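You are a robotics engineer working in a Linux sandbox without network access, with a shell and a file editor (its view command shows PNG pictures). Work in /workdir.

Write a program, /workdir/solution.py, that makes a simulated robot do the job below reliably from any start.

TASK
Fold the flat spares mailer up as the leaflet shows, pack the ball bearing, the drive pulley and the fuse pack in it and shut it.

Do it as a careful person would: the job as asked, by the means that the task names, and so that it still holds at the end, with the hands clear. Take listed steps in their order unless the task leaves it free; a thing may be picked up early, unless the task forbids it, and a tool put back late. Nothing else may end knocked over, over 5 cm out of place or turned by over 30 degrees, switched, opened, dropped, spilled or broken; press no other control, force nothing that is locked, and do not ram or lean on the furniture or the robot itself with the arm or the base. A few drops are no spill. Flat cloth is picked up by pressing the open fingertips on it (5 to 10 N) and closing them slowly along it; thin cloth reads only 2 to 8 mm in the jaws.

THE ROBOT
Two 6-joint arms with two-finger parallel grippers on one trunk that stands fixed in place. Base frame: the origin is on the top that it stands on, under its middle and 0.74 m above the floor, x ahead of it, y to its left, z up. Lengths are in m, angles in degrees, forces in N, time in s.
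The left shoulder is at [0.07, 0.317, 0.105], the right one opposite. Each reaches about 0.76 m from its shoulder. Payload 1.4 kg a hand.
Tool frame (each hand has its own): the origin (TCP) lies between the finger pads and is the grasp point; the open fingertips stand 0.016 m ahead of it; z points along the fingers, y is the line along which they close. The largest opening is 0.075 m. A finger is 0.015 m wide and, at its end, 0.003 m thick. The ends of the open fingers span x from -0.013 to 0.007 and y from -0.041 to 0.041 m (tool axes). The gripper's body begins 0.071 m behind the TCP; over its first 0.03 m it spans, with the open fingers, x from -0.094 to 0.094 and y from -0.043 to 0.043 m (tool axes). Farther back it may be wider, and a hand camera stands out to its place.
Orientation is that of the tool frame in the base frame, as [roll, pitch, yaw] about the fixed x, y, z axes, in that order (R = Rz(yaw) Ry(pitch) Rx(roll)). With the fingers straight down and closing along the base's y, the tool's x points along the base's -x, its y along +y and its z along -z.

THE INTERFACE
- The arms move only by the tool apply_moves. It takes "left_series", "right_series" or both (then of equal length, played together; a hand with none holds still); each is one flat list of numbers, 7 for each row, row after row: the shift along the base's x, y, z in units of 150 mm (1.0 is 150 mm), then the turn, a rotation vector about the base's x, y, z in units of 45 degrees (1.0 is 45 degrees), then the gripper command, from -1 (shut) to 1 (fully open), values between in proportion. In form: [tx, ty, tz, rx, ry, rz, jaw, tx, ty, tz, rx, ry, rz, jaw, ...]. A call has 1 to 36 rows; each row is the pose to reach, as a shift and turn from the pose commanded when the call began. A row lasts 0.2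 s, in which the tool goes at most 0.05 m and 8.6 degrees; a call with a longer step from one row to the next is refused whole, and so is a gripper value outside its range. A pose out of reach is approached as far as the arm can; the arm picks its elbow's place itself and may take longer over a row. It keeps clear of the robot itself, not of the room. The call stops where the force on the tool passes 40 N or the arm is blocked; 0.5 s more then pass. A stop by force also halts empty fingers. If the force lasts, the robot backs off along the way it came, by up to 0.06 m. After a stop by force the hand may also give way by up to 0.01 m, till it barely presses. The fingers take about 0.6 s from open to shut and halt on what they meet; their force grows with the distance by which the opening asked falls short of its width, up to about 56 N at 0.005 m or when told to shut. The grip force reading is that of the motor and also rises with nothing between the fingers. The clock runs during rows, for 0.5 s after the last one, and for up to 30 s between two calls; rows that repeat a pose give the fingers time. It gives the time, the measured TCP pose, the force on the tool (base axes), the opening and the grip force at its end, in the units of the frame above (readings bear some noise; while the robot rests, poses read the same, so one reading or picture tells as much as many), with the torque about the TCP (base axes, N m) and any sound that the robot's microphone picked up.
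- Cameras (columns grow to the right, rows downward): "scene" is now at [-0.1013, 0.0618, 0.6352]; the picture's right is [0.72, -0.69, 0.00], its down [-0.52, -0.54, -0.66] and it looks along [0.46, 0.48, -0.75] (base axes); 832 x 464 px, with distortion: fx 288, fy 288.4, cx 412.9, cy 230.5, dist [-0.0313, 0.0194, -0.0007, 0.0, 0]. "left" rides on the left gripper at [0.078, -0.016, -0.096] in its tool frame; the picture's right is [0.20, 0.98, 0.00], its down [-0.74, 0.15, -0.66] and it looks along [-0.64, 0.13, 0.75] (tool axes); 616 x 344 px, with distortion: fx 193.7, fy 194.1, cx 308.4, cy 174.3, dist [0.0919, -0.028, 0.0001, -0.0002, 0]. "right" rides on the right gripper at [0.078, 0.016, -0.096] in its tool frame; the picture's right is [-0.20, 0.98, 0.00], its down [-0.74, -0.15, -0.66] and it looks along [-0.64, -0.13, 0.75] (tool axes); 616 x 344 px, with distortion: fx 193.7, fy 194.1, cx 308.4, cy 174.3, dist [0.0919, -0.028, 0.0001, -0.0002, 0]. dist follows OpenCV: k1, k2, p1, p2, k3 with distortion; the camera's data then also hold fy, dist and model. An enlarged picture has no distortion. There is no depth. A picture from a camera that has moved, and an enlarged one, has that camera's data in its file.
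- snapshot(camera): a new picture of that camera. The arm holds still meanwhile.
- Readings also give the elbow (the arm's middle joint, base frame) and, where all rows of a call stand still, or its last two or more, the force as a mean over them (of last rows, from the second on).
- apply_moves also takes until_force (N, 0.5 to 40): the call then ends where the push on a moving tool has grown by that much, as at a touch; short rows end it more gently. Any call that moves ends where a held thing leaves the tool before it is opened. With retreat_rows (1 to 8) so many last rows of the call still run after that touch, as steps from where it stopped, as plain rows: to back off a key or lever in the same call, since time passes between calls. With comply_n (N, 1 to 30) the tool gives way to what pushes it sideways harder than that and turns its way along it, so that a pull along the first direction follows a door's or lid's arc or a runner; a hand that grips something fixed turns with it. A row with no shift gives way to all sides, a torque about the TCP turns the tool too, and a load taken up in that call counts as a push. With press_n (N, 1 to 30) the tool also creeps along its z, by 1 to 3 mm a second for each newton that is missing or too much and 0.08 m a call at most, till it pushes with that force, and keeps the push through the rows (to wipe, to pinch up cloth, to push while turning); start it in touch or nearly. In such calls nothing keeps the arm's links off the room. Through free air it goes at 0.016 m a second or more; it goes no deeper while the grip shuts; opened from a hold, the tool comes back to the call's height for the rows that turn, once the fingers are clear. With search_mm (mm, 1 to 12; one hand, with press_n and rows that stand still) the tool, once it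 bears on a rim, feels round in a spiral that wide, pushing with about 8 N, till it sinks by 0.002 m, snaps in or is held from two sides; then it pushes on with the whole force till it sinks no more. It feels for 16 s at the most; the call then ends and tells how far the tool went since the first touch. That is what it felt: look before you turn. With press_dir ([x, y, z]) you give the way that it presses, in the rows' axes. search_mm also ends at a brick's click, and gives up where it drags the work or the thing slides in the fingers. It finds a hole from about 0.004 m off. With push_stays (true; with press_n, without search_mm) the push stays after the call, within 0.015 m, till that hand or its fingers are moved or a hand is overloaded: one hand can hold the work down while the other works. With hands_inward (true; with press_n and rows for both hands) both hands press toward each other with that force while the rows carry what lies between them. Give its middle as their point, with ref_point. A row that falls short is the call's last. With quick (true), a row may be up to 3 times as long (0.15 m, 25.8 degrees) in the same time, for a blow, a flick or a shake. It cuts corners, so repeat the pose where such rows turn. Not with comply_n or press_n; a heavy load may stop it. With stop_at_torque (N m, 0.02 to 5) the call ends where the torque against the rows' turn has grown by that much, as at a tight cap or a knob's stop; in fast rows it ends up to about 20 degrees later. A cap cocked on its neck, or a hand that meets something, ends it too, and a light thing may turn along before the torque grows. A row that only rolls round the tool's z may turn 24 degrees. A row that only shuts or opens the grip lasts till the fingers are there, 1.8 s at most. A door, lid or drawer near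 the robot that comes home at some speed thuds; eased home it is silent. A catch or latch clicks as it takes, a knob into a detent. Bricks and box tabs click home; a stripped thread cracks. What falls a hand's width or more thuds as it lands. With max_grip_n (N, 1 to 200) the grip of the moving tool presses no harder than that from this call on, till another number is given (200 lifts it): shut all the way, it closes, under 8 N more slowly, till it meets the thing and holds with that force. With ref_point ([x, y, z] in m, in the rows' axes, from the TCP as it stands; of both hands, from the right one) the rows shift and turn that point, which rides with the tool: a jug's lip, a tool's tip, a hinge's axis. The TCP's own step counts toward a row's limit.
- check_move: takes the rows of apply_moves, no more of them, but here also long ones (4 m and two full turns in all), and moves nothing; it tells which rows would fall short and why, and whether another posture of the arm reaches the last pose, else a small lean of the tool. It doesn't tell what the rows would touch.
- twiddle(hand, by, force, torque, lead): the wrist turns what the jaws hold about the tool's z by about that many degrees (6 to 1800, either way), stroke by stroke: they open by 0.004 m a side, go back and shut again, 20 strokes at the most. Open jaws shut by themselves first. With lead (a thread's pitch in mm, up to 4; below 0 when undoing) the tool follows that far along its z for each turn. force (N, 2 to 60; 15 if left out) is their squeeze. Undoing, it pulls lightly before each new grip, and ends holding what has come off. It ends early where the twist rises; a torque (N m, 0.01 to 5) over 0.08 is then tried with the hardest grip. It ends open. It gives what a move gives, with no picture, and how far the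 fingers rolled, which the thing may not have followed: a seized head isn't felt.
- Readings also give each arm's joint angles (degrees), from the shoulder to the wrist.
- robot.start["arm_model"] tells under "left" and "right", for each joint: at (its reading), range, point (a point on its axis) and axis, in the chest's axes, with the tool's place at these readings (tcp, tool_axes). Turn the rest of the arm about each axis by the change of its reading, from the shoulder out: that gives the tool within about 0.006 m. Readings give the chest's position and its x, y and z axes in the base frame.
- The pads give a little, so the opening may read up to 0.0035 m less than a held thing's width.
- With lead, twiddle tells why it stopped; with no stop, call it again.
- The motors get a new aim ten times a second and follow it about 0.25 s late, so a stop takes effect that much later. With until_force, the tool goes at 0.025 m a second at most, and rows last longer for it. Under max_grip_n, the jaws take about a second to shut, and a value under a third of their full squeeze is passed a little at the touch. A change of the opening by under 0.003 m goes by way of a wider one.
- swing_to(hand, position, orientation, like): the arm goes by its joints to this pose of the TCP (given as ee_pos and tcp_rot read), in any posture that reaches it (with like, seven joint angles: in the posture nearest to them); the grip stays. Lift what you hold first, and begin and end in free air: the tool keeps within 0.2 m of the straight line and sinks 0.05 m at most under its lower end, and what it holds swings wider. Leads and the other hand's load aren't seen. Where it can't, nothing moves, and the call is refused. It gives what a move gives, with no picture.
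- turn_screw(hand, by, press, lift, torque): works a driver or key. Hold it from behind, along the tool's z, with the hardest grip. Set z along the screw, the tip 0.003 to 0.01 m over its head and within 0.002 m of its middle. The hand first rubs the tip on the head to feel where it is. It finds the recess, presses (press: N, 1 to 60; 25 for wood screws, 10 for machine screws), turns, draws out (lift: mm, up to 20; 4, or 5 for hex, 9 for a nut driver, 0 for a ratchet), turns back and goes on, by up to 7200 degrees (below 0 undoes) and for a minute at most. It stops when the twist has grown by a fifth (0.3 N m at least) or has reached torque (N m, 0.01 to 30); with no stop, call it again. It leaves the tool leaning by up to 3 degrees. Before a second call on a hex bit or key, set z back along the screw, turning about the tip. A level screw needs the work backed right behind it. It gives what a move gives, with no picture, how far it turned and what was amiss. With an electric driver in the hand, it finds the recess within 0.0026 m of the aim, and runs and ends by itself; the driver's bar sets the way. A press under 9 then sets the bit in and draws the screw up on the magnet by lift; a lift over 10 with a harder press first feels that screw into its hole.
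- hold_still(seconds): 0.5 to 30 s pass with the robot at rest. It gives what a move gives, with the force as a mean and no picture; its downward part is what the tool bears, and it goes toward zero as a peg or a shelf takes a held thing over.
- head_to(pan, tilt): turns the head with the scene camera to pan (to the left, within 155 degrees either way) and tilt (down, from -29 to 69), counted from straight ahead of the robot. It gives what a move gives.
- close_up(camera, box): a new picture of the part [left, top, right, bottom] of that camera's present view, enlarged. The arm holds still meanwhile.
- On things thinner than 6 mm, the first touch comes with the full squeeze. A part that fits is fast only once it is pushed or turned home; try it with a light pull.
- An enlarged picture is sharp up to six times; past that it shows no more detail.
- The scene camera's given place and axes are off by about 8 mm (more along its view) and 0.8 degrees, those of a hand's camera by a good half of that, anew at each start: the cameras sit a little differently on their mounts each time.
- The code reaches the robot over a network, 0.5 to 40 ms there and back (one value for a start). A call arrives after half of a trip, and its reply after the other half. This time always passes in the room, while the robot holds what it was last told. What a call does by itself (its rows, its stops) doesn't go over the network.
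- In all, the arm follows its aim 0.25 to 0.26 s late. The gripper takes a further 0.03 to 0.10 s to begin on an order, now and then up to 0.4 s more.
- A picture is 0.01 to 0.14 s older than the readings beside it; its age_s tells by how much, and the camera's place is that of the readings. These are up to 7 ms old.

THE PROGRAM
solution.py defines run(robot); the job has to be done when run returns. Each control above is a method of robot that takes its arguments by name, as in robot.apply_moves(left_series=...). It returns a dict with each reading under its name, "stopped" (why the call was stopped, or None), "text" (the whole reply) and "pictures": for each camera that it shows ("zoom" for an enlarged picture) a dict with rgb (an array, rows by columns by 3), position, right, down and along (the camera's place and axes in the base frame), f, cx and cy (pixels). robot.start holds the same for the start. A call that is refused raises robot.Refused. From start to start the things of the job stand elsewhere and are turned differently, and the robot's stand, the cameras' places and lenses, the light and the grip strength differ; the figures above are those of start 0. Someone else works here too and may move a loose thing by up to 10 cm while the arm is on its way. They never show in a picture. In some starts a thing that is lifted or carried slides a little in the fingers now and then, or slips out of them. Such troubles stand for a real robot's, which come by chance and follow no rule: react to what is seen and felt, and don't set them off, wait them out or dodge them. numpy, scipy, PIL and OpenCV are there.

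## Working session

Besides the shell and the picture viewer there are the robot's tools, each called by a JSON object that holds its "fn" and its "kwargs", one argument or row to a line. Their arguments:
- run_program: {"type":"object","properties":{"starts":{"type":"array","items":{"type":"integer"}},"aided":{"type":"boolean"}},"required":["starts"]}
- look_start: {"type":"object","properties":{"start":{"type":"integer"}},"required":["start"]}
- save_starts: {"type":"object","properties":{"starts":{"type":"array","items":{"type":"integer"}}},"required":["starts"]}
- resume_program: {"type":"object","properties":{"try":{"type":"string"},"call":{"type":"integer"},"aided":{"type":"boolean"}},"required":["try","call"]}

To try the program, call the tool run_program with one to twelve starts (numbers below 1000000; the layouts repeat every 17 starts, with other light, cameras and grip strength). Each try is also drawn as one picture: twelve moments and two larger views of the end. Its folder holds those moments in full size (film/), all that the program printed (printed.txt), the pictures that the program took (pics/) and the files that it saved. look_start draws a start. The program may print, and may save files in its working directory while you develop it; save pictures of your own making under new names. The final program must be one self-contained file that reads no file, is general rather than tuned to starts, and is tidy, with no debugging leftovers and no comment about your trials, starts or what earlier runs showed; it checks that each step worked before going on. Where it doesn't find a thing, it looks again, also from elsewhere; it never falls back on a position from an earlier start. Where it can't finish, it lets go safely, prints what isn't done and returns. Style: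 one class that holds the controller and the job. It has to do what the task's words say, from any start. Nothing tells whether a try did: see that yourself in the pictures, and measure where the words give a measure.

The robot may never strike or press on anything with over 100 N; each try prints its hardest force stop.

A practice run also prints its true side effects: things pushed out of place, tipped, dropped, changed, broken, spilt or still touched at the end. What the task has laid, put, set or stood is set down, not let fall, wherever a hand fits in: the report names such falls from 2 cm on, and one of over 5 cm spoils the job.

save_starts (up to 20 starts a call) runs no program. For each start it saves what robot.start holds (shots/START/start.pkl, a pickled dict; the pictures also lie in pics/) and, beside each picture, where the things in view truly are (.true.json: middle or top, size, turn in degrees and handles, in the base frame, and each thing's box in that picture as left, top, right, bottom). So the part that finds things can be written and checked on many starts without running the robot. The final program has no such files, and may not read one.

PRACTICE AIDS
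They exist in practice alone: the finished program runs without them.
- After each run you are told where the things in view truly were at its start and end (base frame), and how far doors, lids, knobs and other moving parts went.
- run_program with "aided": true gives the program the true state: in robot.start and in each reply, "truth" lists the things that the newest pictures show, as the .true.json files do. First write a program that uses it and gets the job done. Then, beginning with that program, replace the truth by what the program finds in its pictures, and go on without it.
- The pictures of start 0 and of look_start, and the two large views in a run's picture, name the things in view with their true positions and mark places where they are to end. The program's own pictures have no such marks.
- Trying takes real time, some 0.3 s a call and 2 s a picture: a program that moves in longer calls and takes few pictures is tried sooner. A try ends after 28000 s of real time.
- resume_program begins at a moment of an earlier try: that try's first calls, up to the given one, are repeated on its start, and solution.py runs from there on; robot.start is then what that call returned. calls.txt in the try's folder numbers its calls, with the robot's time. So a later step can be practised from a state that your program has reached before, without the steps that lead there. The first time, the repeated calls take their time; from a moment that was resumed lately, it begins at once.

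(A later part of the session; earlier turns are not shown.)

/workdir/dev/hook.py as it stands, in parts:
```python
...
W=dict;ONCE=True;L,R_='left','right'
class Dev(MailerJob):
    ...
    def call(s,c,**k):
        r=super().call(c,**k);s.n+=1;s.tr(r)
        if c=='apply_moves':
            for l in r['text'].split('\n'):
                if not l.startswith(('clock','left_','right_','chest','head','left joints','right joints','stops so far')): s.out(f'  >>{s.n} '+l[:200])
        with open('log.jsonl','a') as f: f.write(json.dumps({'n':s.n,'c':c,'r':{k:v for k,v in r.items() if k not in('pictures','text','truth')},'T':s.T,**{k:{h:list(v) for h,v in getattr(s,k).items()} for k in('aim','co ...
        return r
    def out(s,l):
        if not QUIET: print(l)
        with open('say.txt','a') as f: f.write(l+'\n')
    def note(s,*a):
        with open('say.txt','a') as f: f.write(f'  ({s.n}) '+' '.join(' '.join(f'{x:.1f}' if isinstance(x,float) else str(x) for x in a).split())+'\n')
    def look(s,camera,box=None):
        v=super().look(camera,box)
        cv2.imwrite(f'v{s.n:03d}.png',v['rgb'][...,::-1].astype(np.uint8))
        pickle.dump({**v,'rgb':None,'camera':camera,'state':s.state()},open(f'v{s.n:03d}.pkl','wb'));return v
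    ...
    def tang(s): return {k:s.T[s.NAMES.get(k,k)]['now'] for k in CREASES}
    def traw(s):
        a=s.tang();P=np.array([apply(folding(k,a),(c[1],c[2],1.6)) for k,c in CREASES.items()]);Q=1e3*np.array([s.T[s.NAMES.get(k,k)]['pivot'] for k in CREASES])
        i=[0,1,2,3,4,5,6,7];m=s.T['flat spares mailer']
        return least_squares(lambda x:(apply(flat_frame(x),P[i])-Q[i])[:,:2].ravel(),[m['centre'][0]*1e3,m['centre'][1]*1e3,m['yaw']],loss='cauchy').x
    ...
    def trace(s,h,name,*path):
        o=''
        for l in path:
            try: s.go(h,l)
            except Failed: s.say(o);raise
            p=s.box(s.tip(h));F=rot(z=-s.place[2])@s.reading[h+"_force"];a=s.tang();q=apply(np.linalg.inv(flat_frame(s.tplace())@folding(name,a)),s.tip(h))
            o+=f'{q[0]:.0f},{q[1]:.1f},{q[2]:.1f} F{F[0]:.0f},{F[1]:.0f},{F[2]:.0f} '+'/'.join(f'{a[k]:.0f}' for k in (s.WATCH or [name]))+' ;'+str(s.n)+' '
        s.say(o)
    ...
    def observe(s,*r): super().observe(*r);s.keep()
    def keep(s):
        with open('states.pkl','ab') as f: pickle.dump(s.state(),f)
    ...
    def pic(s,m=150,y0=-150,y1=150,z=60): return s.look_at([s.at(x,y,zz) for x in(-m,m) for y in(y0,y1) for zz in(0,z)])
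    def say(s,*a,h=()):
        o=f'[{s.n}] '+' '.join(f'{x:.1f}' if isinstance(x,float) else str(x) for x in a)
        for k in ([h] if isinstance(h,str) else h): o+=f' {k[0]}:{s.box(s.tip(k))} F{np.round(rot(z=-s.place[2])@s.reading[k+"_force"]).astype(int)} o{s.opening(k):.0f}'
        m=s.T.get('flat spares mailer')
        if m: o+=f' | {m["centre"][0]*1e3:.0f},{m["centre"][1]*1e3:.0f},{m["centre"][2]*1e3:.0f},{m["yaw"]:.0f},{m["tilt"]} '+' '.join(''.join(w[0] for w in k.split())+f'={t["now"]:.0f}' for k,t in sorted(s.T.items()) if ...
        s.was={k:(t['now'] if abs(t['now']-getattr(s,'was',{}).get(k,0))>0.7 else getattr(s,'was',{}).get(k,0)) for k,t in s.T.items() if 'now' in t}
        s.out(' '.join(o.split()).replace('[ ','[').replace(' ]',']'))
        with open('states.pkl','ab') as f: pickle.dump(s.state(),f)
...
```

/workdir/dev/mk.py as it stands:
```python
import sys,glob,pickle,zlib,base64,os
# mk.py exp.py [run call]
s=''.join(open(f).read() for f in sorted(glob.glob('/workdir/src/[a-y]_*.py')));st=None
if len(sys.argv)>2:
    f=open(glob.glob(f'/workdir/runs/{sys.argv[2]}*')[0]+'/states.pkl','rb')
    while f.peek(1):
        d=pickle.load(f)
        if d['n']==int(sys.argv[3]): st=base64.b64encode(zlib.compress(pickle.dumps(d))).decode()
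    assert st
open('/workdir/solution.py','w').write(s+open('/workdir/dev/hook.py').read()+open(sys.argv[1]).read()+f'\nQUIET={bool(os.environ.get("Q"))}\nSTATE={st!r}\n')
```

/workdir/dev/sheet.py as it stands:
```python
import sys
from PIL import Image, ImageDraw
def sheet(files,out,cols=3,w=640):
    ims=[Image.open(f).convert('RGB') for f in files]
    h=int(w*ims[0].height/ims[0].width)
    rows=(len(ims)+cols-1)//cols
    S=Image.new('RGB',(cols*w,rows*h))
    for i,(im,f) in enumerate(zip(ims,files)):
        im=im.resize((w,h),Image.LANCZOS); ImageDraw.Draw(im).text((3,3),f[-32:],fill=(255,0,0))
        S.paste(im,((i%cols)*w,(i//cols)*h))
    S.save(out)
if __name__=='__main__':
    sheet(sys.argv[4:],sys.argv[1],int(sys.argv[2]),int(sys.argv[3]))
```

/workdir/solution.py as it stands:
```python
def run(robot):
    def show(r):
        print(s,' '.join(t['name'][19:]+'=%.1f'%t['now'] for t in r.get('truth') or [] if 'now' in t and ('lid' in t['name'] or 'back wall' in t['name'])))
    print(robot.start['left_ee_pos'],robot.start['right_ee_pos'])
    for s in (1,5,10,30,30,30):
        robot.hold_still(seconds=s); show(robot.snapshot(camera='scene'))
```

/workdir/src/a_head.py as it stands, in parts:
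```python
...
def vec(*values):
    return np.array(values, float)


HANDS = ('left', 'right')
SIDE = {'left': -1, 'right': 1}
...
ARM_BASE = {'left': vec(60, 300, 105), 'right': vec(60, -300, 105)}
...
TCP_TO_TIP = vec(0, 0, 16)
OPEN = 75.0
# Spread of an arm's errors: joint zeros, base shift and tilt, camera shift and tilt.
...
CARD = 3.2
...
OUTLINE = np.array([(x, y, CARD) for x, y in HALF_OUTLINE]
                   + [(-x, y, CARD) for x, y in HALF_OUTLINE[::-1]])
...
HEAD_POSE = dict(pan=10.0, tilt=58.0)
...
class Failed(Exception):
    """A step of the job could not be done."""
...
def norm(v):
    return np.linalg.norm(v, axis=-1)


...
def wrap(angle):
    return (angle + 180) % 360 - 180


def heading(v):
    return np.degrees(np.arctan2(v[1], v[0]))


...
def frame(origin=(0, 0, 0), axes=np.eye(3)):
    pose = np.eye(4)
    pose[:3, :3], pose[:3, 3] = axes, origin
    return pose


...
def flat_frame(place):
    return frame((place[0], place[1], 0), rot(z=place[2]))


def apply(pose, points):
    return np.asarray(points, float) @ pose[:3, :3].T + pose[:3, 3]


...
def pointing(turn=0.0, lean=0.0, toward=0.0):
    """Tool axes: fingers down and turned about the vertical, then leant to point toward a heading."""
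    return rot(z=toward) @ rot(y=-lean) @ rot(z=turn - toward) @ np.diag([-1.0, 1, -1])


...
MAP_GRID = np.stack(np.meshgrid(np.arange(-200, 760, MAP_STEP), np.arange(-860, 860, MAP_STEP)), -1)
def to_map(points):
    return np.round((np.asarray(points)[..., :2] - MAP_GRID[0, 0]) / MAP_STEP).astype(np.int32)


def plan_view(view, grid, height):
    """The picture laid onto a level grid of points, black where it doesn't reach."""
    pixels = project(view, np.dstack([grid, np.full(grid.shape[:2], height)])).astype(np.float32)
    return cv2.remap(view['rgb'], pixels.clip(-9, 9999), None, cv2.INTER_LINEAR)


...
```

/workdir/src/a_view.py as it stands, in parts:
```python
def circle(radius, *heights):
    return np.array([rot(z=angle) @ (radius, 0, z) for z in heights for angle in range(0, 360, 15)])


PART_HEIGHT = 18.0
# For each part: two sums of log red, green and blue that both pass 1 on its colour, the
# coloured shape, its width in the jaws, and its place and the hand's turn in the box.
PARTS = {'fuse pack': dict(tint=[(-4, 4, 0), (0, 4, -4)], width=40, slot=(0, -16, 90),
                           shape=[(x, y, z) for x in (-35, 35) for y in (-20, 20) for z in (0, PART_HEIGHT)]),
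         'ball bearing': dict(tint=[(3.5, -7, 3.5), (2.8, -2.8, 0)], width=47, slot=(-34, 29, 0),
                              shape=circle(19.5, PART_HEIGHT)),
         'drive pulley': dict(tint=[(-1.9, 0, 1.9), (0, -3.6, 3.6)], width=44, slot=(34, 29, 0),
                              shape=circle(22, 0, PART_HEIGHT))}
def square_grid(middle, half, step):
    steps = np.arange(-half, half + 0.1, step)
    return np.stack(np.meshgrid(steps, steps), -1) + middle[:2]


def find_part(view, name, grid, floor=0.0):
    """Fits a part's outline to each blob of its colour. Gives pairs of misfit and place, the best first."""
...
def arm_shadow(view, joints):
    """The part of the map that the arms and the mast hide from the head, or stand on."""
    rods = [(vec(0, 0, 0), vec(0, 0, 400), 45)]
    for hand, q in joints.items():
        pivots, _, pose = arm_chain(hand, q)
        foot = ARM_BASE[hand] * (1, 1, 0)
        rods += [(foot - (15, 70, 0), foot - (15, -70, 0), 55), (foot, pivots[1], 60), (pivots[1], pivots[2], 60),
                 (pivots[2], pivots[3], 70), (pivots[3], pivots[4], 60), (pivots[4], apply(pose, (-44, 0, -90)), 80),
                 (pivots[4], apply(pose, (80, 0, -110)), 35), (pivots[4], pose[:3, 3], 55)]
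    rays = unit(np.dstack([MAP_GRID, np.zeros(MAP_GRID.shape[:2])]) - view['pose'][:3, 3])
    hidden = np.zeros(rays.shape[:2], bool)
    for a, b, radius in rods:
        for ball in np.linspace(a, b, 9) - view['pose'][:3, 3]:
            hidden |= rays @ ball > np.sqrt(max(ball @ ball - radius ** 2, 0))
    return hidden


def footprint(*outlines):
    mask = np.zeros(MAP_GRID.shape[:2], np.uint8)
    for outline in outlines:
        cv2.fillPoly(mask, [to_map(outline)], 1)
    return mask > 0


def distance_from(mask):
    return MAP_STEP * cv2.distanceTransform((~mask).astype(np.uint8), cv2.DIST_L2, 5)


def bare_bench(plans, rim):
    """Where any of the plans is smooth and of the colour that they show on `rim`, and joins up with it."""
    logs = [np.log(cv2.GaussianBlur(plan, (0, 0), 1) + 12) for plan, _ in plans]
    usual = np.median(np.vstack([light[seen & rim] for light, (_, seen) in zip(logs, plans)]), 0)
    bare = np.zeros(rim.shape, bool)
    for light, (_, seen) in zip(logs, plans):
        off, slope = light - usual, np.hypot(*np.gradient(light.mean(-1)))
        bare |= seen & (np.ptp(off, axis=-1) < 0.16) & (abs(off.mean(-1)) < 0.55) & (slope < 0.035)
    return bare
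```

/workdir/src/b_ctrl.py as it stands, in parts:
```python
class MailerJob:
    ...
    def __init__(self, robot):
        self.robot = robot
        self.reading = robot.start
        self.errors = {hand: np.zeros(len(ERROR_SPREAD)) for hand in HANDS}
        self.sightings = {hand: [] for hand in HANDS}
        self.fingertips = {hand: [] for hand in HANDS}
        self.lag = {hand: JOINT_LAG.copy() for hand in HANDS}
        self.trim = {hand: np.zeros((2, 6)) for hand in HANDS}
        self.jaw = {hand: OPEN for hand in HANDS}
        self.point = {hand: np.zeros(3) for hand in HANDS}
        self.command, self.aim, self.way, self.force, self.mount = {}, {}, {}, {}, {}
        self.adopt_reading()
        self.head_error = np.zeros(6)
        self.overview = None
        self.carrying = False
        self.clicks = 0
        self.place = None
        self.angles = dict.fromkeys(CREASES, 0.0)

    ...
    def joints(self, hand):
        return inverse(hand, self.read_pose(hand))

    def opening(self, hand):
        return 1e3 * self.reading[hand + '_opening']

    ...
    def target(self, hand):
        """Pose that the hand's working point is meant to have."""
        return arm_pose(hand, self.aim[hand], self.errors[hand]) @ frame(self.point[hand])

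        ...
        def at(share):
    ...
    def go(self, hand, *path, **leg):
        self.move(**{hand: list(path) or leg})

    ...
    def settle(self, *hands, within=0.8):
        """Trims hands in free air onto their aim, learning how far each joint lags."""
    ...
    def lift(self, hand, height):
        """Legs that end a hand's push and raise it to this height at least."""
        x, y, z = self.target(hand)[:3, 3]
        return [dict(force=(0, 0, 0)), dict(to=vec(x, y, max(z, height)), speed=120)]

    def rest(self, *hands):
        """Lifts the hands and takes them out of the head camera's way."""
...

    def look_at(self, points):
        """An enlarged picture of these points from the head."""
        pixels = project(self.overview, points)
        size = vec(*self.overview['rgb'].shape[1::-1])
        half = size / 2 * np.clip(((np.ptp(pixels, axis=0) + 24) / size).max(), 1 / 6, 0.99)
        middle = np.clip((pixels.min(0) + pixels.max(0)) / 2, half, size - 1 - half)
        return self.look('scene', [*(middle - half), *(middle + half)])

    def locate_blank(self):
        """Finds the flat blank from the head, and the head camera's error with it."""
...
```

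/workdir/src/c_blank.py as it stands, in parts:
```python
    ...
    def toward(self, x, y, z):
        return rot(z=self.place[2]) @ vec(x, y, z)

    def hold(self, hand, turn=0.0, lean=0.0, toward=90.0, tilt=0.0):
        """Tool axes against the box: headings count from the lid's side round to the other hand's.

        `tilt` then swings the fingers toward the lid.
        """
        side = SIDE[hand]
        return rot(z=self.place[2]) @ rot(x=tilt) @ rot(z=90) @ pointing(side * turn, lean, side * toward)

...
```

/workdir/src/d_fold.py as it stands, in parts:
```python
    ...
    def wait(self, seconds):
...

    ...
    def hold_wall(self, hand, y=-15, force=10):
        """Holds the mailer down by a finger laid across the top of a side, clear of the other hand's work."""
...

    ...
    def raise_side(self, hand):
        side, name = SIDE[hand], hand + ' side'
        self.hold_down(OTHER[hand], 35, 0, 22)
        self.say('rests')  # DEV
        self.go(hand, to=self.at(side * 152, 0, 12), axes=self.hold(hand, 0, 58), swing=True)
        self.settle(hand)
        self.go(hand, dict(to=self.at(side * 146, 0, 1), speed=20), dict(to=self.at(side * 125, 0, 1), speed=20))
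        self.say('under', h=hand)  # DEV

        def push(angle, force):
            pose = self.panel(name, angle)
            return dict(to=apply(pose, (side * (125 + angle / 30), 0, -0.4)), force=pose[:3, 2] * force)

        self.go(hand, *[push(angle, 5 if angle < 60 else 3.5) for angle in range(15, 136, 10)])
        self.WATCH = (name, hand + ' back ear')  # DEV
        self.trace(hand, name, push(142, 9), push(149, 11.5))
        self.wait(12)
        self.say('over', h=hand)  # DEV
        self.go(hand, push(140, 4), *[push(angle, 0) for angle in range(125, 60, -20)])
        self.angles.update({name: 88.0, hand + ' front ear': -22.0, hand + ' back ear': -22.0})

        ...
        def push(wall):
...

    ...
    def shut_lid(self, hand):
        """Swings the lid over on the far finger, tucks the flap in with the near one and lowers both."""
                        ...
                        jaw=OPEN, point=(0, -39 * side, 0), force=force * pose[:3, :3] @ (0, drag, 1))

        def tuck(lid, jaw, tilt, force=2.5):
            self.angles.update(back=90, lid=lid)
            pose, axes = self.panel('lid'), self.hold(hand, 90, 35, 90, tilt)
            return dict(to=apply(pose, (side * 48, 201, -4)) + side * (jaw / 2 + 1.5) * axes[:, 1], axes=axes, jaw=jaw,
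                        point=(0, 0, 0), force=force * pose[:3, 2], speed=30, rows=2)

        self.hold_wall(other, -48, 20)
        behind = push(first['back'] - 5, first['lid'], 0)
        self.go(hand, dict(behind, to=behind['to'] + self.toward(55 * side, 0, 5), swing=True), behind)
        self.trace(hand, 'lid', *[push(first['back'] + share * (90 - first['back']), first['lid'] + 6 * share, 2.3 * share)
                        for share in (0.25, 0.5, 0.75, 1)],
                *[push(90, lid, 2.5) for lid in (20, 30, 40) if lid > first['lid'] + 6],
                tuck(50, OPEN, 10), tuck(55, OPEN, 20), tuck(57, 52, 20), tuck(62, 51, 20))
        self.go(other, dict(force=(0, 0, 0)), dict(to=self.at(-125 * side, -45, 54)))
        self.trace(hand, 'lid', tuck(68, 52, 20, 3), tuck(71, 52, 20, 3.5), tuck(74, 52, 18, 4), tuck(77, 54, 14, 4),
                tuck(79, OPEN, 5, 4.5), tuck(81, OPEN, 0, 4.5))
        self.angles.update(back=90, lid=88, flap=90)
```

```bash
cd /workdir && python3 - <<'E'
p='src/a_view.py';s=open(p).read()
s=s.replace("slot=(0, -16, 90)","slot=(0, 33, 90)").replace("slot=(-34, 29, 0)","slot=(-39, -17, 0)").replace("slot=(34, 29, 0)","slot=(39, -17, 0)")
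s=s.replace("rods = [(vec(0, 0, 0), vec(0, 0, 400), 45)]","rods = [(*MAST, 50)]")
s=s.replace("PART_HEIGHT = 18.0\n","""MAST = vec(0, 0, 0), vec(-110, 0, 400)
# Where the hands come down to the bench while they fold, in the box frame.
ELBOW_ROOM = np.array([(x, y, 0) for x, y in ((290, -35), (290, 115), (-290, 115), (-290, -35), (-140, -60), (-140, -170),
                                              (150, -170), (150, -60))])
PART_HEIGHT = 18.0
""")
a=s.index("def bare_bench")
s=s[:a]+'''def bare_bench(plans, rim):
    """Wide patches where any of the plans is smooth and of the colour that they show on `rim`."""
    logs = [np.log(cv2.GaussianBlur(plan, (0, 0), 1) + 12) for plan, _ in plans]
    usual = np.median(np.vstack([light[seen & rim] for light, (_, seen) in zip(logs, plans)]), 0)
    bare = np.zeros(rim.shape, bool)
    for light, (_, seen) in zip(logs, plans):
        off, slope = light - usual, np.hypot(*np.gradient(light.mean(-1)))
        bare |= seen & (np.ptp(off, axis=-1) < 0.16) & (abs(off.mean(-1)) < 0.6) & (slope < 0.035)
    _, labels, stats, _ = cv2.connectedComponentsWithStats((distance_from(~bare) > 14).astype(np.uint8))
    return bare & (distance_from((labels > 0) & (stats[labels, cv2.CC_STAT_AREA] > 500)) < 20)

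'''
open(p,'w').write(s)

p='src/d_fold.py';s=open(p).read()
s=s.replace("self.go(hand, to=self.at(side * 152, 0, 12), axes=self.hold(hand, 0, 58), swing=True)","self.go(hand, to=self.at(side * 152, 0, 12), axes=self.hold(hand, 0, 58), jaw=0, point=(0, 0, 0), swing=True)")
open(p,'w').write(s)

p='src/b_ctrl.py';s=open(p).read()
s=s.replace("        self.place = None\n","        self.place = self.spot = None\n        self.parts = {}\n        self.bare = self.inland = self.clear = None\n")
s=s.replace('''    def look_at(self, points):''','''    def turn_head(self, pan, tilt):
        self.call('head_to', pan=pan, tilt=tilt)
        self.overview = self.look('scene')

    def look_at(self, points):''')
open(p,'w').write(s)
E
cat > src/c_bench.py <<'E'

    # ------------------------------------------------------------ the bench and the parts

    def outlooks(self):
        """Looks over the bench from one head pose after another, then again with an arm out of the way."""
        self.rest()
        for pan in (HEAD_POSE['pan'], 55, -50):
            self.turn_head(pan, HEAD_POSE['tilt'])
            yield
        for hand, side in SIDE.items():
            self.go(hand, to=vec(230, 20 * side, 150), axes=pointing(62 * side, 25, 62 * side), swing=True)
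            self.turn_head(-55 * side, 50)
            yield
            self.rest(hand)

    def see_part(self, name, view, near, floor=0.0, within=3.5):
        """Takes a part's place from a near or enlarged picture, if that shows it whole."""
        found = find_part(view, name, square_grid(near, 150, 1.0), floor)
        self.note('see', name, *found[:1])  # DEV
        if found and found[0][0] < within:
            self.parts[name] = found[0][1]
            return True
        return False

    def spot_parts(self):
        """Takes a closer look at whatever has the colour of a missing part in the overview."""
        for name in PARTS.keys() - self.parts.keys():
            tried = []
            for _, place in find_part(self.overview, name, square_grid(vec(250, 0), 850, 2.5)):
                if len(tried) < 3 and all(norm((place - other)[:2]) > 50 for other in tried):
                    tried.append(place)
                    if self.see_part(name, self.look_at(apply(flat_frame(place), circle(75, 9))), place):
                        break

    def survey(self):
        """Finds the blank and the parts, and maps the bench's edges and what stands on it."""
        plans = []
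        for _ in self.outlooks():
            if self.place is None:
                self.locate_blank()
            plan = plan_view(self.overview, MAP_GRID, 0)
            hidden = arm_shadow(self.overview, {hand: self.joints(hand) for hand in HANDS})
            plans.append((plan, (distance_from(plan.sum(-1) == 0) > 12) & ~hidden))
            self.spot_parts()
            if len(plans) >= 3 and len(self.parts) == len(PARTS) and self.place is not None:
                break
        self.rest()
        self.turn_head(**HEAD_POSE)
        if self.place is None:
            raise Failed('the flat mailer is not to be seen')
        from_blank = distance_from(footprint(apply(flat_frame(self.place), OUTLINE)))
        from_parts = distance_from(footprint(*[apply(flat_frame(place), circle(30, 0)) for place in self.parts.values()]))
        self.bare = bare_bench(plans, abs(from_blank - 32) < 20)
        corners = MAP_GRID[self.bare]
        self.inland = distance_from(~footprint(corners[ConvexHull(corners).vertices]))
        clutter = np.any([seen for _, seen in plans], 0) & ~self.bare
        clutter &= (self.inland > 12) & (from_blank > 20) & (from_parts > 35)
        self.clear = distance_from(distance_from(~clutter) > 10) - 10

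    def seek_part(self, name):
        self.parts.pop(name, None)
        for _ in self.outlooks():
            self.spot_parts()
            if name in self.parts:
                break
        self.rest()
        self.turn_head(**HEAD_POSE)
        if name not in self.parts:
            raise Failed(f'the {name} is not to be seen')

    def grip_room(self, hand, name, spot, axes):
        """How much room a hand has at a part on the bench: to its joints' ends, itself, the mast and other things."""
        pose = frame((*spot[:2], 4), axes)
        bulk = apply(pose, [(94, 0, -110), (6, 52, -90), (6, -52, -90), (-94, 52, -90), (-94, -52, -90), (-44, 0, -240)])
        fingers = apply(pose, [(x, y, 0) for x in (-20, 6) for y in (-45, 45)])[:, :2]
        columns, rows = to_map(bulk).clip(0, np.array(self.clear.shape[::-1]) - 1).T
        return min(3 * self.room(hand, [dict(to=pose[:3, 3] + (0, 0, z), axes=axes) for z in (0, 80)]),
                   norm((bulk - ARM_BASE[hand])[:, :2]).min() - 60,
                   norm(bulk[:, None] - np.linspace(*MAST, 12)).min() - 45,
                   self.clear[rows, columns].min() + 5,
                   *[2 * norm(fingers - place[:2]).min() - 60 for other, place in self.parts.items() if other != name])

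    def best_grip(self, name, spot, hands=HANDS, leans=(0, 12, 24, 36), turns=range(0, 360, 20)):
        """The room, hand, turn and lean of the best grip on a part that lies at this spot."""
        def merit(room, hand, turn, lean):
            outward = spot[:2] - ARM_BASE[hand][:2]
            return min(room, 40) + min(room, 80) / 10 - lean / 2 - norm(outward) / 30 - abs(wrap(turn - heading(outward))) / 20

        return max(((self.grip_room(hand, name, spot, pointing(turn, lean, turn)), hand, turn, lean)
                    for hand in hands for turn in turns for lean in leans), key=lambda grip: merit(*grip))

    def pick_up(self, name, floor=0.0):
        """Grips a part and lifts it a little. Gives the hand and its lean."""
        square, first = name == 'fuse pack', self.parts[name]
        room, hand, turn, lean = self.best_grip(name, first, **dict(turns=first[2] + vec(0, 180)) if square else {})
        self.say('pick', name, first, room, hand, turn, lean)  # DEV
        if room < -10:
            raise Failed(f'the {name} is out of reach')

        def above(height):
            x, y, yaw = self.parts[name]
            twist = turn + square * wrap(2 * (yaw - first[2])) / 2
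            return dict(to=vec(x, y, floor + height), axes=pointing(twist, lean, twist))

        self.go(hand, **above(80), jaw=OPEN, point=GRIP_POINT, swing=True)
        for height in (34, 4):
            self.settle(hand, within=2)
            if not self.see_part(name, self.look(hand), first, floor, within=5):
                del self.parts[name]
                raise Failed(f'the {name} is no longer there')
            if norm((self.parts[name] - first)[:2]) > 40:
                raise Failed(f'the {name} has moved')
            self.go(hand, above(self.target(hand)[2, 3] - floor), above(height))
        self.go(hand, dict(rows=1), dict(jaw=0, rows=7), dict(rows=2))
        self.say('gripped', self.parts[name], self.tip(hand), self.opening(hand))  # DEV
        self.check_grip(hand, name)
        self.carrying = True
        self.go(hand, above(40))
        return hand, lean

    def check_grip(self, hand, name):
        if abs(self.opening(hand) - PARTS[name]['width']) > 9:
            self.parts.pop(name)
            raise Failed(f'the {name} is not in the fingers')

    def set_down(self, hand, name, spot, axes):
        """Lowers the held part onto a spot, allowing for how it sits in the fingers, and lets go."""
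        height = self.target(hand)[2, 3]
        self.settle(hand, within=2)
        self.check_grip(hand, name)
        tip, slid = self.tip(hand), 0.0
        if self.see_part(name, self.look(hand), tip, tip[2] - 4):
            slid = np.clip((self.parts[name] - tip)[:2] @ axes[:2, 0], -12, 12)
        self.say('slid', slid)  # DEV
        aim = spot - slid * axes[:, 0] * (1, 1, 0)
        self.go(hand, dict(to=vec(*aim[:2], height)), dict(to=aim + (0, 0, 14)),
                dict(to=aim + (0, 0, 3), force=(0, 0, -1), speed=25), dict(rows=2))
        self.carrying = False
        self.parts[name] = vec(*spot[:2], heading(axes[:, 0]))
        self.go(hand, dict(jaw=PARTS[name]['width'] + 9, rows=5), dict(rows=3), *self.lift(hand, 80))

    def park(self, name, from_work):
        """Sets a part down on bare bench, clear of the work and within easy reach."""
        hand, lean = self.pick_up(name)
        reach = norm(MAP_GRID - ARM_BASE[hand][:2])
        room = np.min([from_work - 45, self.inland - 50, self.clear - 70, distance_from(~self.bare) - 15, reach - 160,
                       430 - reach, norm(MAP_GRID) - 110,
                       *[norm(MAP_GRID - place[:2]) - 85 for other, place in self.parts.items() if other != name]], 0)
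        merit = np.minimum(room, 15) - norm(MAP_GRID - self.parts[name][:2]) / 60
        choices = []
        for _ in range(6):
            spot = MAP_GRID.reshape(-1, 2)[merit.argmax()]
            grip_room, _, turn, _ = self.best_grip(name, spot, [hand], [lean])
            choices.append((merit.max() + min(grip_room, 25), *spot, turn))
            merit[norm(MAP_GRID - spot) < 50] = -np.inf
        _, x, y, turn = max(choices)
        self.say('park', max(choices))  # DEV
        self.go(hand, to=vec(x, y, 45), axes=pointing(turn, lean, turn), swing=True)
        self.set_down(hand, name, vec(x, y, 0), pointing(turn, lean, turn))

    def put_in(self, name):
        hand, lean = self.pick_up(name)
        x, y, turn = PARTS[name]['slot']
        axes = self.hold(hand, turn, lean, turn)
        near = norm((self.parts[name] - self.at(0, 40, 0))[:2]) < 280
        self.go(hand, *self.lift(hand, 85 if near else 40), dict(to=self.at(150 * SIDE[hand], 0, 85), axes=axes, swing=True),
                dict(to=self.at(x, y, 80), swing=True), dict(to=self.at(x, y, 62)))
        self.set_down(hand, name, self.at(x, y, CARD), axes)
E
sed -i 's/^OPEN = 75.0/OPEN = 75.0\nGRIP_POINT = vec(-3, 0, 0)/' src/a_head.py
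python3 - <<'E'
p='/workdir/dev/hook.py';s=open(p).read()
s=s.replace("    def keep(s):","""    def where(s):
        s.out('  parts '+' '.join(f"{k[0]}{apply(np.linalg.inv(flat_frame(s.traw())),1e3*vec(*s.T[k]['centre']))}t{s.T[k]['tilt']}" for k in PARTS if k in s.T))
    def drawmap(s,name='map.png',extra=None):
        im=plan_view(s.overview,MAP_GRID,0)*.7;im[s.bare]+=(0,50,0);im[s.clear<0]+=(120,0,0);im[abs(s.inland-4)<3]=255
        if extra is not None: im[extra]+=(0,0,90)
        im=im.clip(0,255).astype(np.uint8)
        for p in s.parts.values(): cv2.circle(im,tuple(map(int,to_map(p))),7,(255,255,0),1)
        cv2.imwrite(name,im.transpose(1,0,2)[::-1,::-1,::-1])
    def keep(s):""")
s=s.replace("        for k in ([h] if isinstance(h,str) else h): o+=","        for k in ([h] if isinstance(h,str) else h if s.place is not None else ()): o+=")
open(p,'w').write(s)
E
cat > dev/x.py <<'E'


def main(s):
    s.survey();s.drawmap();s.say(s.parts)
    for n in ('ball bearing','drive pulley','fuse pack'):
        s.put_in(n);s.rest();s.observe({});s.where()
    print('DONE')
E
ls src; Q=1 python3 dev/mk.py dev/x.py 069 261
```

```text
a_head.py
a_track.py
a_view.py
b_ctrl.py
c_bench.py
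c_blank.py
d_fold.py
f_job.py
```

{"fn": "resume_program", "kwargs": {
  "try": "069_start38",
  "call": 261,
  "aided": true
}}

```text
start 38: the program ran to its end; ended at 901 s after 72 calls; force stops 0; side effects: none; picture: runs/072_start38/film.png
truly, at the start (base frame, m): flat spares mailer middle [0.258, 0.089, 0.002], turned -12.0 degrees; ball bearing middle [0.223, 0.487, 0.009], turned 112.0 degrees; flat spares mailer inside top [0.258, 0.09, 0.003], turned -12.0 degrees; drive pulley middle [0.384, -0.153, 0.009], turned -179.0 degrees; fuse pack middle [0.193, 0.609, 0.009], turned 1.0 degrees; flat spares mailer right lid wing middle [0.398, 0.248, 0.002], turned to 0.0 degrees (shut 90.0, open 0.0); flat spares mailer lid flap middle [0.312, 0.348, 0.002], turned to 0.0 degrees (shut 90.0, open 0.0); flat spares mailer lid middle [0.295, 0.266, 0.002], turned to -0.0 degrees (shut 90.0, open 0.0); flat spares mailer right back ear middle [0.39, 0.156, 0.002], turned to 0.0 degrees (shut 90.0, open 0.0); flat spares mailer back wall middle [0.277, 0.18, 0.002], turned to -0.0 degrees (shut 90.0, open 0.0); flat spares mailer left lid wing middle [0.193, 0.29, 0.002], turned to 0.0 degrees (shut 90.0, open 0.0); flat spares mailer right side middle [0.371, 0.065, 0.002], turned to 0.0 degrees (shut 90.0, open 0.0); flat spares mailer left back ear middle [0.164, 0.203, 0.002], turned to 0.0 degrees (shut 90.0, open 0.0); flat spares mailer right front ear middle [0.352, -0.028, 0.002], turned to -0.0 degrees (shut 90.0, open 0.0); flat spares mailer inner wall middle [0.228, -0.056, 0.002], turned to 0.0 degrees (shut 90.0, open 0.0); flat spares mailer left side middle [0.145, 0.112, 0.002], turned to 0.0 degrees (shut 90.0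, open 0.0)
truly, at the end (base frame, m): flat spares mailer middle [0.302, 0.022, 0.002], turned -91.0 degrees; ball bearing middle [0.29, 0.062, 0.012], turned 51.0 degrees; flat spares mailer inside top [0.304, 0.022, 0.003], turned -91.0 degrees; drive pulley middle [0.282, -0.018, 0.012], turned 164.0 degrees; fuse pack middle [0.338, 0.02, 0.012], turned -92.0 degrees; flat spares mailer left side middle [0.304, 0.114, 0.026], turned to 90.0 degrees (shut 90.0, open 0.0); flat spares mailer left front ear middle [0.238, 0.086, 0.026], turned to 89.6 degrees (shut 90.0, open 0.0); flat spares mailer left back ear middle [0.368, 0.085, 0.025], turned to 92.1 degrees (shut 90.0, open 0.0); flat spares mailer right side middle [0.3, -0.07, 0.026], turned to 88.9 degrees (shut 90.0, open 0.0); flat spares mailer left lid wing middle [0.459, 0.106, 0.08], turned to 87.4 degrees (shut 90.0, open 0.0); flat spares mailer wall top middle [0.236, 0.024, 0.05], turned to 83.6 degrees (shut 90.0, open 0.0); flat spares mailer right front ear middle [0.235, -0.039, 0.026], turned to 89.6 degrees (shut 90.0, open 0.0); flat spares mailer inner wall middle [0.24, 0.024, 0.027], turned to 95.5 degrees (shut 90.0, open 0.0); flat spares mailer front wall middle [0.233, 0.024, 0.026], turned to 89.4 degrees (shut 90.0, open 0.0); flat spares mailer right back ear middle [0.365, -0.044, 0.026], turned to 92.0 degrees (shut 90.0, open 0.0); flat spares mailer right lid wing middle [0.455, -0.069, 0.08], turned to 87.8 degrees (shut 90.0, open 0.0)
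truly, parts that move: flat spares mailer right lid wing turns from 90 (shut) to 0 (open) degrees: 0 at the start, 0 to 147.7 on the way, 87.8 at the end; flat spares mailer lid flap turns from 90 (shut) to 0 (open) degrees: 0 at the start, -2.9 to 137.1 on the way, 80.9 at the end; flat spares mailer lid turns from 90 (shut) to 0 (open) degrees: -0 at the start, -1.3 to 11.9 on the way, -1.2 at the end; flat spares mailer right back ear turns from 90 (shut) to 0 (open) degrees: 0 at the start, 0 to 92.5 on the way, 92 at the end; flat spares mailer back wall turns from 90 (shut) to 0 (open) degrees: -0 at the start, -0.9 to 84.5 on the way, 34.2 at the end; flat spares mailer left lid wing turns from 90 (shut) to 0 (open) degrees: 0 at the start, 0 to 147.2 on the way, 87.4 at the end; flat spares mailer right side turns from 90 (shut) to 0 (open) degrees: 0 at the start, 0 to 89.1 on the way, 88.9 at the end; flat spares mailer left back ear turns from 90 (shut) to 0 (open) degrees: 0 at the start, 0 to 92.8 on the way, 92.1 at the end
DONE
```

```bash
cd /workdir && cat runs/072*/say.txt | sed 's/np.float64//g;s/array//g' | cut -c1-170
```

```text
  (264) see drive pulley ((0.4264884725748658), ([ 366.9, -177.2, 127.5]))
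  (265) see ball bearing ((7.273912530258023), ([ 204.3, 487.5, -742.5]))
  (266) see ball bearing ((12.594727378685153), ([-107.4, -160.5, 240. ]))
  (269) see fuse pack ((15.417125274390672), ([152.8, 584.9, 90. ]))
  (275) see fuse pack ((1.4940982119087525), ([168.8, 595.9, 0.3]))
  (276) see ball bearing ((1.4515868649141788), ([200.5, 476.6, 62.8]))
[279] {'drive pulley': ([366.9, -177.2, 127.5]), 'fuse pack': ([168.8, 595.9, 0.3]), 'ball bearing': ([200.5, 476.6, 62.8])} | 302,22,2,-91,0
[279] pick ball bearing [200.5 476.6 62.8] 62.8 left 60 0 | 302,22,2,-91,0
  (282) see ball bearing ((0.27227352280122863), ([ 194.5, 489.5, -469.9]))
  (286) see ball bearing ((0.23441990057129203), ([ 194.7, 490.1, -420. ]))
[288] gripped [194.7 490.1 -420.] [194. 491.4 4.6] 45.8 | 302,22,2,-91,0
  (294) see ball bearing ((0.32985927693854866), ([ 268.1, 65.1, -307.5]))
[294] slid 1.6 | 302,22,2,-91,0
obs298 [285.5 28.2 -90.2] err[ 2.2 -0.2 0.1] 0.98
  parts f[-583.8 -123.7    9. ]t0 b[-38.4 -13.   12. ]t0 d[205.2  85.2   9. ]t0
[298] pick drive pulley [366.9 -177.2 127.5] 78.4 right 20 12 | 302,22,2,-91,0
  (300) see drive pulley ((0.26640727011376514), ([ 366.9, -173.6, 60. ]))
  (304) see drive pulley ((0.17880770783257208), ([ 367.4, -173.9, 61.9]))
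[306] gripped [367.4 -173.9 61.9] [367.7 -173.8 2.3] 41.7 | 302,22,2,-91,0
  (311) see drive pulley ((0.6083216049973931), ([270.2, -8.7, 112.5]))
[311] slid -1.9 | 302,22,2,-91,0
obs315 [285.4 28.6 -90.2] err[ 2.3 -0.1 -0. ] 0.99
  parts f[-583.8 -122.8    9. ]t0 b[-39.3 -12.9  12. ]t0 d[ 40.9 -19.   12. ]t0
[315] pick fuse pack [168.8 595.9 0.3] 36.575195 left 0.3 0 | 302,22,2,-91,0
  (317) see fuse pack ((1.95346145390402), ([161.2, 612. , 1.2]))
  (322) see fuse pack ((1.851232661031138), ([161.3, 613.1, 1.7]))
[324] gripped [161.3 613.1 1.7] [161.2 613.3 3.4] 38.9 | 302,22,2,-91,0
  (329) see fuse pack ((2.2987538349462766), ([317. , 28.4, 90. ]))
[329] slid -0.0 | 302,22,2,-91,0
obs333 [285.5 28.6 -90.2] err[ 2.2 -0.1 -0. ] 1.00
  parts f[ 1.6 36.  12. ]t0 b[-39.3 -13.   12. ]t0 d[ 40.9 -19.1  12. ]t0
[333] end t= 900.6 | 302,22,2,-91,0
```

```bash
cd /workdir
python3 - <<'E'
p='/workdir/src/d_fold.py';s=open(p).read()
s=s.replace("""        self.hold_wall(other, -48, 20)
        behind = push(first['back'] - 5, first['lid'], 0)
""","""        self.hold_wall(other, -48, 17)
        self.go(other, force=self.toward(-2.5 * side, 0, -17))
        behind = push(first['back'] + 3, first['lid'], 0)
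""")
open(p,'w').write(s)
E
cat > dev/x.py <<'E'


def main(s):
    s.WATCH=('back','lid','flap','left side')
    s.shut_lid('right');s.say('low',h=HANDS)
    s.go('right',*s.lift('right',80));s.rest()
    for t in (1,5,20): s.wait(t);s.pic();s.say(s.tang()['lid'],s.tang()['back'],s.tang()['flap'])
    s.observe(dict(lid=(40,96)));s.where()
    print('DONE')
E
Q=1 python3 dev/mk.py dev/x.py 072 333
```

```text
(no output)
```

{"fn": "resume_program", "kwargs": {
  "try": "072_start38",
  "call": 333,
  "aided": true
}}

```text
start 38: the program ran to its end; ended at 971 s after 32 calls; force stops 0; side effects: none; picture: runs/073_start38/film.png
truly, at the start (base frame, m): flat spares mailer middle [0.258, 0.089, 0.002], turned -12.0 degrees; ball bearing middle [0.223, 0.487, 0.009], turned 112.0 degrees; flat spares mailer inside top [0.258, 0.09, 0.003], turned -12.0 degrees; drive pulley middle [0.384, -0.153, 0.009], turned -179.0 degrees; fuse pack middle [0.193, 0.609, 0.009], turned 1.0 degrees; flat spares mailer right lid wing middle [0.398, 0.248, 0.002], turned to 0.0 degrees (shut 90.0, open 0.0); flat spares mailer lid flap middle [0.312, 0.348, 0.002], turned to 0.0 degrees (shut 90.0, open 0.0); flat spares mailer lid middle [0.295, 0.266, 0.002], turned to -0.0 degrees (shut 90.0, open 0.0); flat spares mailer right back ear middle [0.39, 0.156, 0.002], turned to 0.0 degrees (shut 90.0, open 0.0); flat spares mailer back wall middle [0.277, 0.18, 0.002], turned to -0.0 degrees (shut 90.0, open 0.0); flat spares mailer left lid wing middle [0.193, 0.29, 0.002], turned to 0.0 degrees (shut 90.0, open 0.0); flat spares mailer right side middle [0.371, 0.065, 0.002], turned to 0.0 degrees (shut 90.0, open 0.0); flat spares mailer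 left back ear middle [0.164, 0.203, 0.002], turned to 0.0 degrees (shut 90.0, open 0.0); flat spares mailer right front ear middle [0.352, -0.028, 0.002], turned to -0.0 degrees (shut 90.0, open 0.0); flat spares mailer inner wall middle [0.228, -0.056, 0.002], turned to 0.0 degrees (shut 90.0, open 0.0); flat spares mailer left side middle [0.145, 0.112, 0.002], turned to 0.0 degrees (shut 90.0, open 0.0)
truly, at the end (base frame, m): flat spares mailer middle [0.322, -0.041, 0.002], turned -91.0 degrees; ball bearing middle [0.309, 0.0, 0.012], turned 52.0 degrees; flat spares mailer inside top [0.324, -0.041, 0.003], turned -91.0 degrees; drive pulley middle [0.301, -0.08, 0.012], turned 164.0 degrees; fuse pack middle [0.359, -0.041, 0.012], turned -91.0 degrees; flat spares mailer right side middle [0.32, -0.133, 0.026], turned to 88.9 degrees (shut 90.0, open 0.0); flat spares mailer right lid wing middle [0.4, -0.13, 0.104], turned to 87.6 degrees (shut 90.0, open 0.0); flat spares mailer right front ear middle [0.255, -0.102, 0.026], turned to 89.6 degrees (shut 90.0, open 0.0); flat spares mailer right back ear middle [0.387, -0.107, 0.026], turned to 88.7 degrees (shut 90.0, open 0.0); flat spares mailer left side middle [0.324, 0.05, 0.026], turned to 90.7 degrees (shut 90.0, open 0.0); flat spares mailer wall top middle [0.256, -0.039, 0.05], turned to 83.5 degrees (shut 90.0, open 0.0); flat spares mailer left lid wing middle [0.404, 0.045, 0.104], turned to 87.5 degrees (shut 90.0, open 0.0); flat spares mailer inner wall middle [0.26, -0.039, 0.027], turned to 95.6 degrees (shut 90.0, open 0.0); flat spares mailer left front ear middle [0.257, 0.023, 0.025], turned to 89.6 degrees (shut 90.0, open 0.0); flat spares mailer front wall middle [0.253, -0.039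, 0.026], turned to 89.4 degrees (shut 90.0, open 0.0); flat spares mailer lid flap middle [0.397, -0.042, 0.167], turned to 81.5 degrees (shut 90.0, open 0.0)
truly, parts that move: flat spares mailer right lid wing turns from 90 (shut) to 0 (open) degrees: 0 at the start, 0 to 87.9 on the way, 87.6 at the end; flat spares mailer lid flap turns from 90 (shut) to 0 (open) degrees: 0 at the start, 0 to 115 on the way, 81.5 at the end; flat spares mailer lid turns from 90 (shut) to 0 (open) degrees: -0 at the start, -1.3 to 84 on the way, 70.9 at the end; flat spares mailer right back ear turns from 90 (shut) to 0 (open) degrees: 0 at the start, 0 to 92 on the way, 88.7 at the end; flat spares mailer back wall turns from 90 (shut) to 0 (open) degrees: -0 at the start, -0 to 61.8 on the way, 48.7 at the end; flat spares mailer left lid wing turns from 90 (shut) to 0 (open) degrees: 0 at the start, 0 to 88.7 on the way, 87.5 at the end; flat spares mailer right side turns from 90 (shut) to 0 (open) degrees: 0 at the start, 0 to 88.9 on the way, 88.9 at the end; flat spares mailer left back ear turns from 90 (shut) to 0 (open) degrees: 0 at the start, 0 to 92.1 on the way, 90.1 at the end
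DONE
```

```bash
cd /workdir && cat runs/073*/say.txt | sed 's/np.float64//g;s/array//g' | cut -c1-700
```

```text
[347] 61,199.8,-10.7 F-0,9,2 46/1/81/91 ;337 61,195.6,-5.7 F-1,8,2 62/2/81/91 ;338 59,194.5,-2.1 F-0,6,2 79/4/81/91 ;339 58,194.2,-3.4 F-0,8,1 91/11/81/91 ;340 58,193.6,-2.8 F1,3,-4 90/20/81/91 ;341 56,192.8,-3.5 F2,3,-3 90/30/81/91 ;342 55,192.1,-3.2 F4,-1,-2 90/40/81/91 ;343 48,225.1,26.3 F-3,6,4 90/50/81/91 ;344 51,224.3,28.2 F-3,5,3 90/57/81/91 ;345 50,215.3,21.7 F4,-6,1 84/57/106/91 ;346 50,214.3,18.5 F-3,4,5 90/58/115/91 ;347 | 300,22,2,-92,0 bw=90 llw=89 ls=91 l=58 lf=115
[354] 51,212.9,16.5 F-1,4,5 91/61/115/91 ;349 51,215.7,14.3 F-2,4,4 91/68/112/91 ;350 53,219.5,8.5 F3,-4,-1 91/80/100/91 ;351 53,218.5,6.1 F3,-3,-1 91/81/99/91 ;352 51,215.3,5.6 F1,-4,0 91/80/96/91 ;353 53,218.2,-0.0 F2,-4,-0 91/84/95/91 ;354 | 290,19,2,-97,0 bw=91 l=84 lf=95
[354] low l:[-125.8 -45.3 53.1] F[4 -4 1] o0 r:[52.6 -51. 60.8] F[2 -4 0] o75 | 290,19,2,-97,0
[359] 70.9 48.7 81.5 | 322,-41,2,-91,0 bw=49 lbe=90 llw=88 l=71 lf=82 rbe=89
[361] 70.9 48.7 81.5 | 322,-41,2,-91,0
[363] 70.9 48.7 81.5 | 322,-41,2,-91,0
obs364 [305.9 -7.6 -89.6] err[ 1.6 26.3 0.5] 0.61 lid=71+18
obs365 [306.8 -34.3 -90.2] err[ 2.4 -0.4 -0. ] 0.93 lid=71+23
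  parts f[-0.4 37.1 12. ]t0 b[-40.3 -13.8  12. ]t0 d[ 39.9 -20.   12. ]t0
[365] end t= 970.1 | 322,-41,2,-91,0
```

```bash
cd /workdir && cat > dev/x.py <<'E'


def main(s):
    s.WATCH=('back','lid','flap')
    h='right';p=s.target(h)[:3,3];s.pic()
    s.trace(h,'base',W(force=(0,0,-2),rows=3),W(force=(0,0,0),rows=3),*[W(to=p+(0,0,z),rows=4) for z in (4,8,12,16,22,30,40)],W(rows=10));s.pic()
E
Q=1 python3 dev/mk.py dev/x.py 073 354
```

```text
(no output)
```

{"fn": "resume_program", "kwargs": {
  "try": "073_start38",
  "call": 354,
  "aided": true
}}

```text
start 38: the program ran to its end; ended at 947 s after 12 calls; force stops 0; side effects: none; picture: runs/074_start38/film.png
truly, at the start (base frame, m): flat spares mailer middle [0.258, 0.089, 0.002], turned -12.0 degrees; ball bearing middle [0.223, 0.487, 0.009], turned 112.0 degrees; flat spares mailer inside top [0.258, 0.09, 0.003], turned -12.0 degrees; drive pulley middle [0.384, -0.153, 0.009], turned -179.0 degrees; fuse pack middle [0.193, 0.609, 0.009], turned 1.0 degrees; flat spares mailer right lid wing middle [0.398, 0.248, 0.002], turned to 0.0 degrees (shut 90.0, open 0.0); flat spares mailer lid flap middle [0.312, 0.348, 0.002], turned to 0.0 degrees (shut 90.0, open 0.0); flat spares mailer lid middle [0.295, 0.266, 0.002], turned to -0.0 degrees (shut 90.0, open 0.0); flat spares mailer right back ear middle [0.39, 0.156, 0.002], turned to 0.0 degrees (shut 90.0, open 0.0); flat spares mailer back wall middle [0.277, 0.18, 0.002], turned to -0.0 degrees (shut 90.0, open 0.0); flat spares mailer left lid wing middle [0.193, 0.29, 0.002], turned to 0.0 degrees (shut 90.0, open 0.0); flat spares mailer right side middle [0.371, 0.065, 0.002], turned to 0.0 degrees (shut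 90.0, open 0.0); flat spares mailer left back ear middle [0.164, 0.203, 0.002], turned to 0.0 degrees (shut 90.0, open 0.0); flat spares mailer right front ear middle [0.352, -0.028, 0.002], turned to -0.0 degrees (shut 90.0, open 0.0); flat spares mailer inner wall middle [0.228, -0.056, 0.002], turned to 0.0 degrees (shut 90.0, open 0.0); flat spares mailer left side middle [0.145, 0.112, 0.002], turned to 0.0 degrees (shut 90.0, open 0.0)
truly, at the end (base frame, m): flat spares mailer middle [0.29, 0.02, 0.002], turned -97.0 degrees; ball bearing middle [0.283, 0.06, 0.012], turned 45.0 degrees; flat spares mailer inside top [0.292, 0.019, 0.003], turned -97.0 degrees; drive pulley middle [0.265, -0.019, 0.012], turned 157.0 degrees; fuse pack middle [0.326, 0.013, 0.012], turned -97.0 degrees; flat spares mailer left lid wing middle [0.304, 0.106, 0.044], turned to 88.3 degrees (shut 90.0, open 0.0); flat spares mailer left side middle [0.302, 0.11, 0.026], turned to 90.7 degrees (shut 90.0, open 0.0); flat spares mailer left front ear middle [0.233, 0.089, 0.025], turned to 89.6 degrees (shut 90.0, open 0.0); flat spares mailer right lid wing middle [0.282, -0.068, 0.044], turned to 87.7 degrees (shut 90.0, open 0.0); flat spares mailer lid middle [0.299, 0.018, 0.061], turned to 83.0 degrees (shut 90.0, open 0.0); flat spares mailer lid flap middle [0.234, 0.027, 0.053], turned to 92.4 degrees (shut 90.0, open 0.0); flat spares mailer wall top middle [0.225, 0.028, 0.05], turned to 83.5 degrees (shut 90.0, open 0.0); flat spares mailer right side middle [0.278, -0.072, 0.026], turned to 88.9 degrees (shut 90.0, open 0.0); flat spares mailer inner wall middle [0.228, 0.027, 0.027], turned to 95.6 degrees (shut 90.0, open 0.0); flat spares mailer front wall middle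 [0.221, 0.028, 0.026], turned to 89.4 degrees (shut 90.0, open 0.0); flat spares mailer left back ear middle [0.364, 0.075, 0.025], turned to 89.9 degrees (shut 90.0, open 0.0)
truly, parts that move: flat spares mailer right lid wing turns from 90 (shut) to 0 (open) degrees: 0 at the start, 0 to 87.8 on the way, 87.7 at the end; flat spares mailer lid flap turns from 90 (shut) to 0 (open) degrees: 0 at the start, 0 to 115 on the way, 92.4 at the end; flat spares mailer lid turns from 90 (shut) to 0 (open) degrees: -0 at the start, -1.1 to 84 on the way, 83 at the end; flat spares mailer right back ear turns from 90 (shut) to 0 (open) degrees: 0 at the start, 0 to 92 on the way, 92 at the end; flat spares mailer back wall turns from 90 (shut) to 0 (open) degrees: -0 at the start, -0 to 61.8 on the way, 61.8 at the end; flat spares mailer left lid wing turns from 90 (shut) to 0 (open) degrees: 0 at the start, 0 to 88.7 on the way, 88.3 at the end; flat spares mailer right side turns from 90 (shut) to 0 (open) degrees: 0 at the start, 0 to 88.9 on the way, 88.9 at the end; flat spares mailer left back ear turns from 90 (shut) to 0 (open) degrees: 0 at the start, 0 to 92.1 on the way, 89.9 at the end
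```

```bash
cd /workdir && cat runs/074*/say.txt | cut -c1-700; python3 dev/sheet.py view/a.png 2 700 runs/074*/v*.png
```

```text
[365] 53,-32.7,61.0 F2,-5,-3 91/84/95 ;356 52,-33.7,62.5 F1,-2,-3 90/84/94 ;357 49,-31.7,68.2 F-1,-2,-4 86/83/92 ;358 48,-31.2,77.3 F-1,-1,-4 86/83/92 ;359 49,-31.9,79.3 F-1,-0,-5 86/83/92 ;360 48,-31.0,85.9 F-1,-1,-4 86/83/92 ;361 48,-30.8,91.8 F-1,-2,-3 86/83/92 ;362 48,-31.2,97.9 F-1,-1,-4 86/83/92 ;363 48,-31.1,108.2 F-1,-1,-4 86/83/92 ;364 49,-31.2,108.4 F-1,-1,-4 86/83/92 ;365 | 290,20,2,-97,0 bw=86 l=83 lf=92
[366] end t= 947.0 | 290,20,2,-97,0
```

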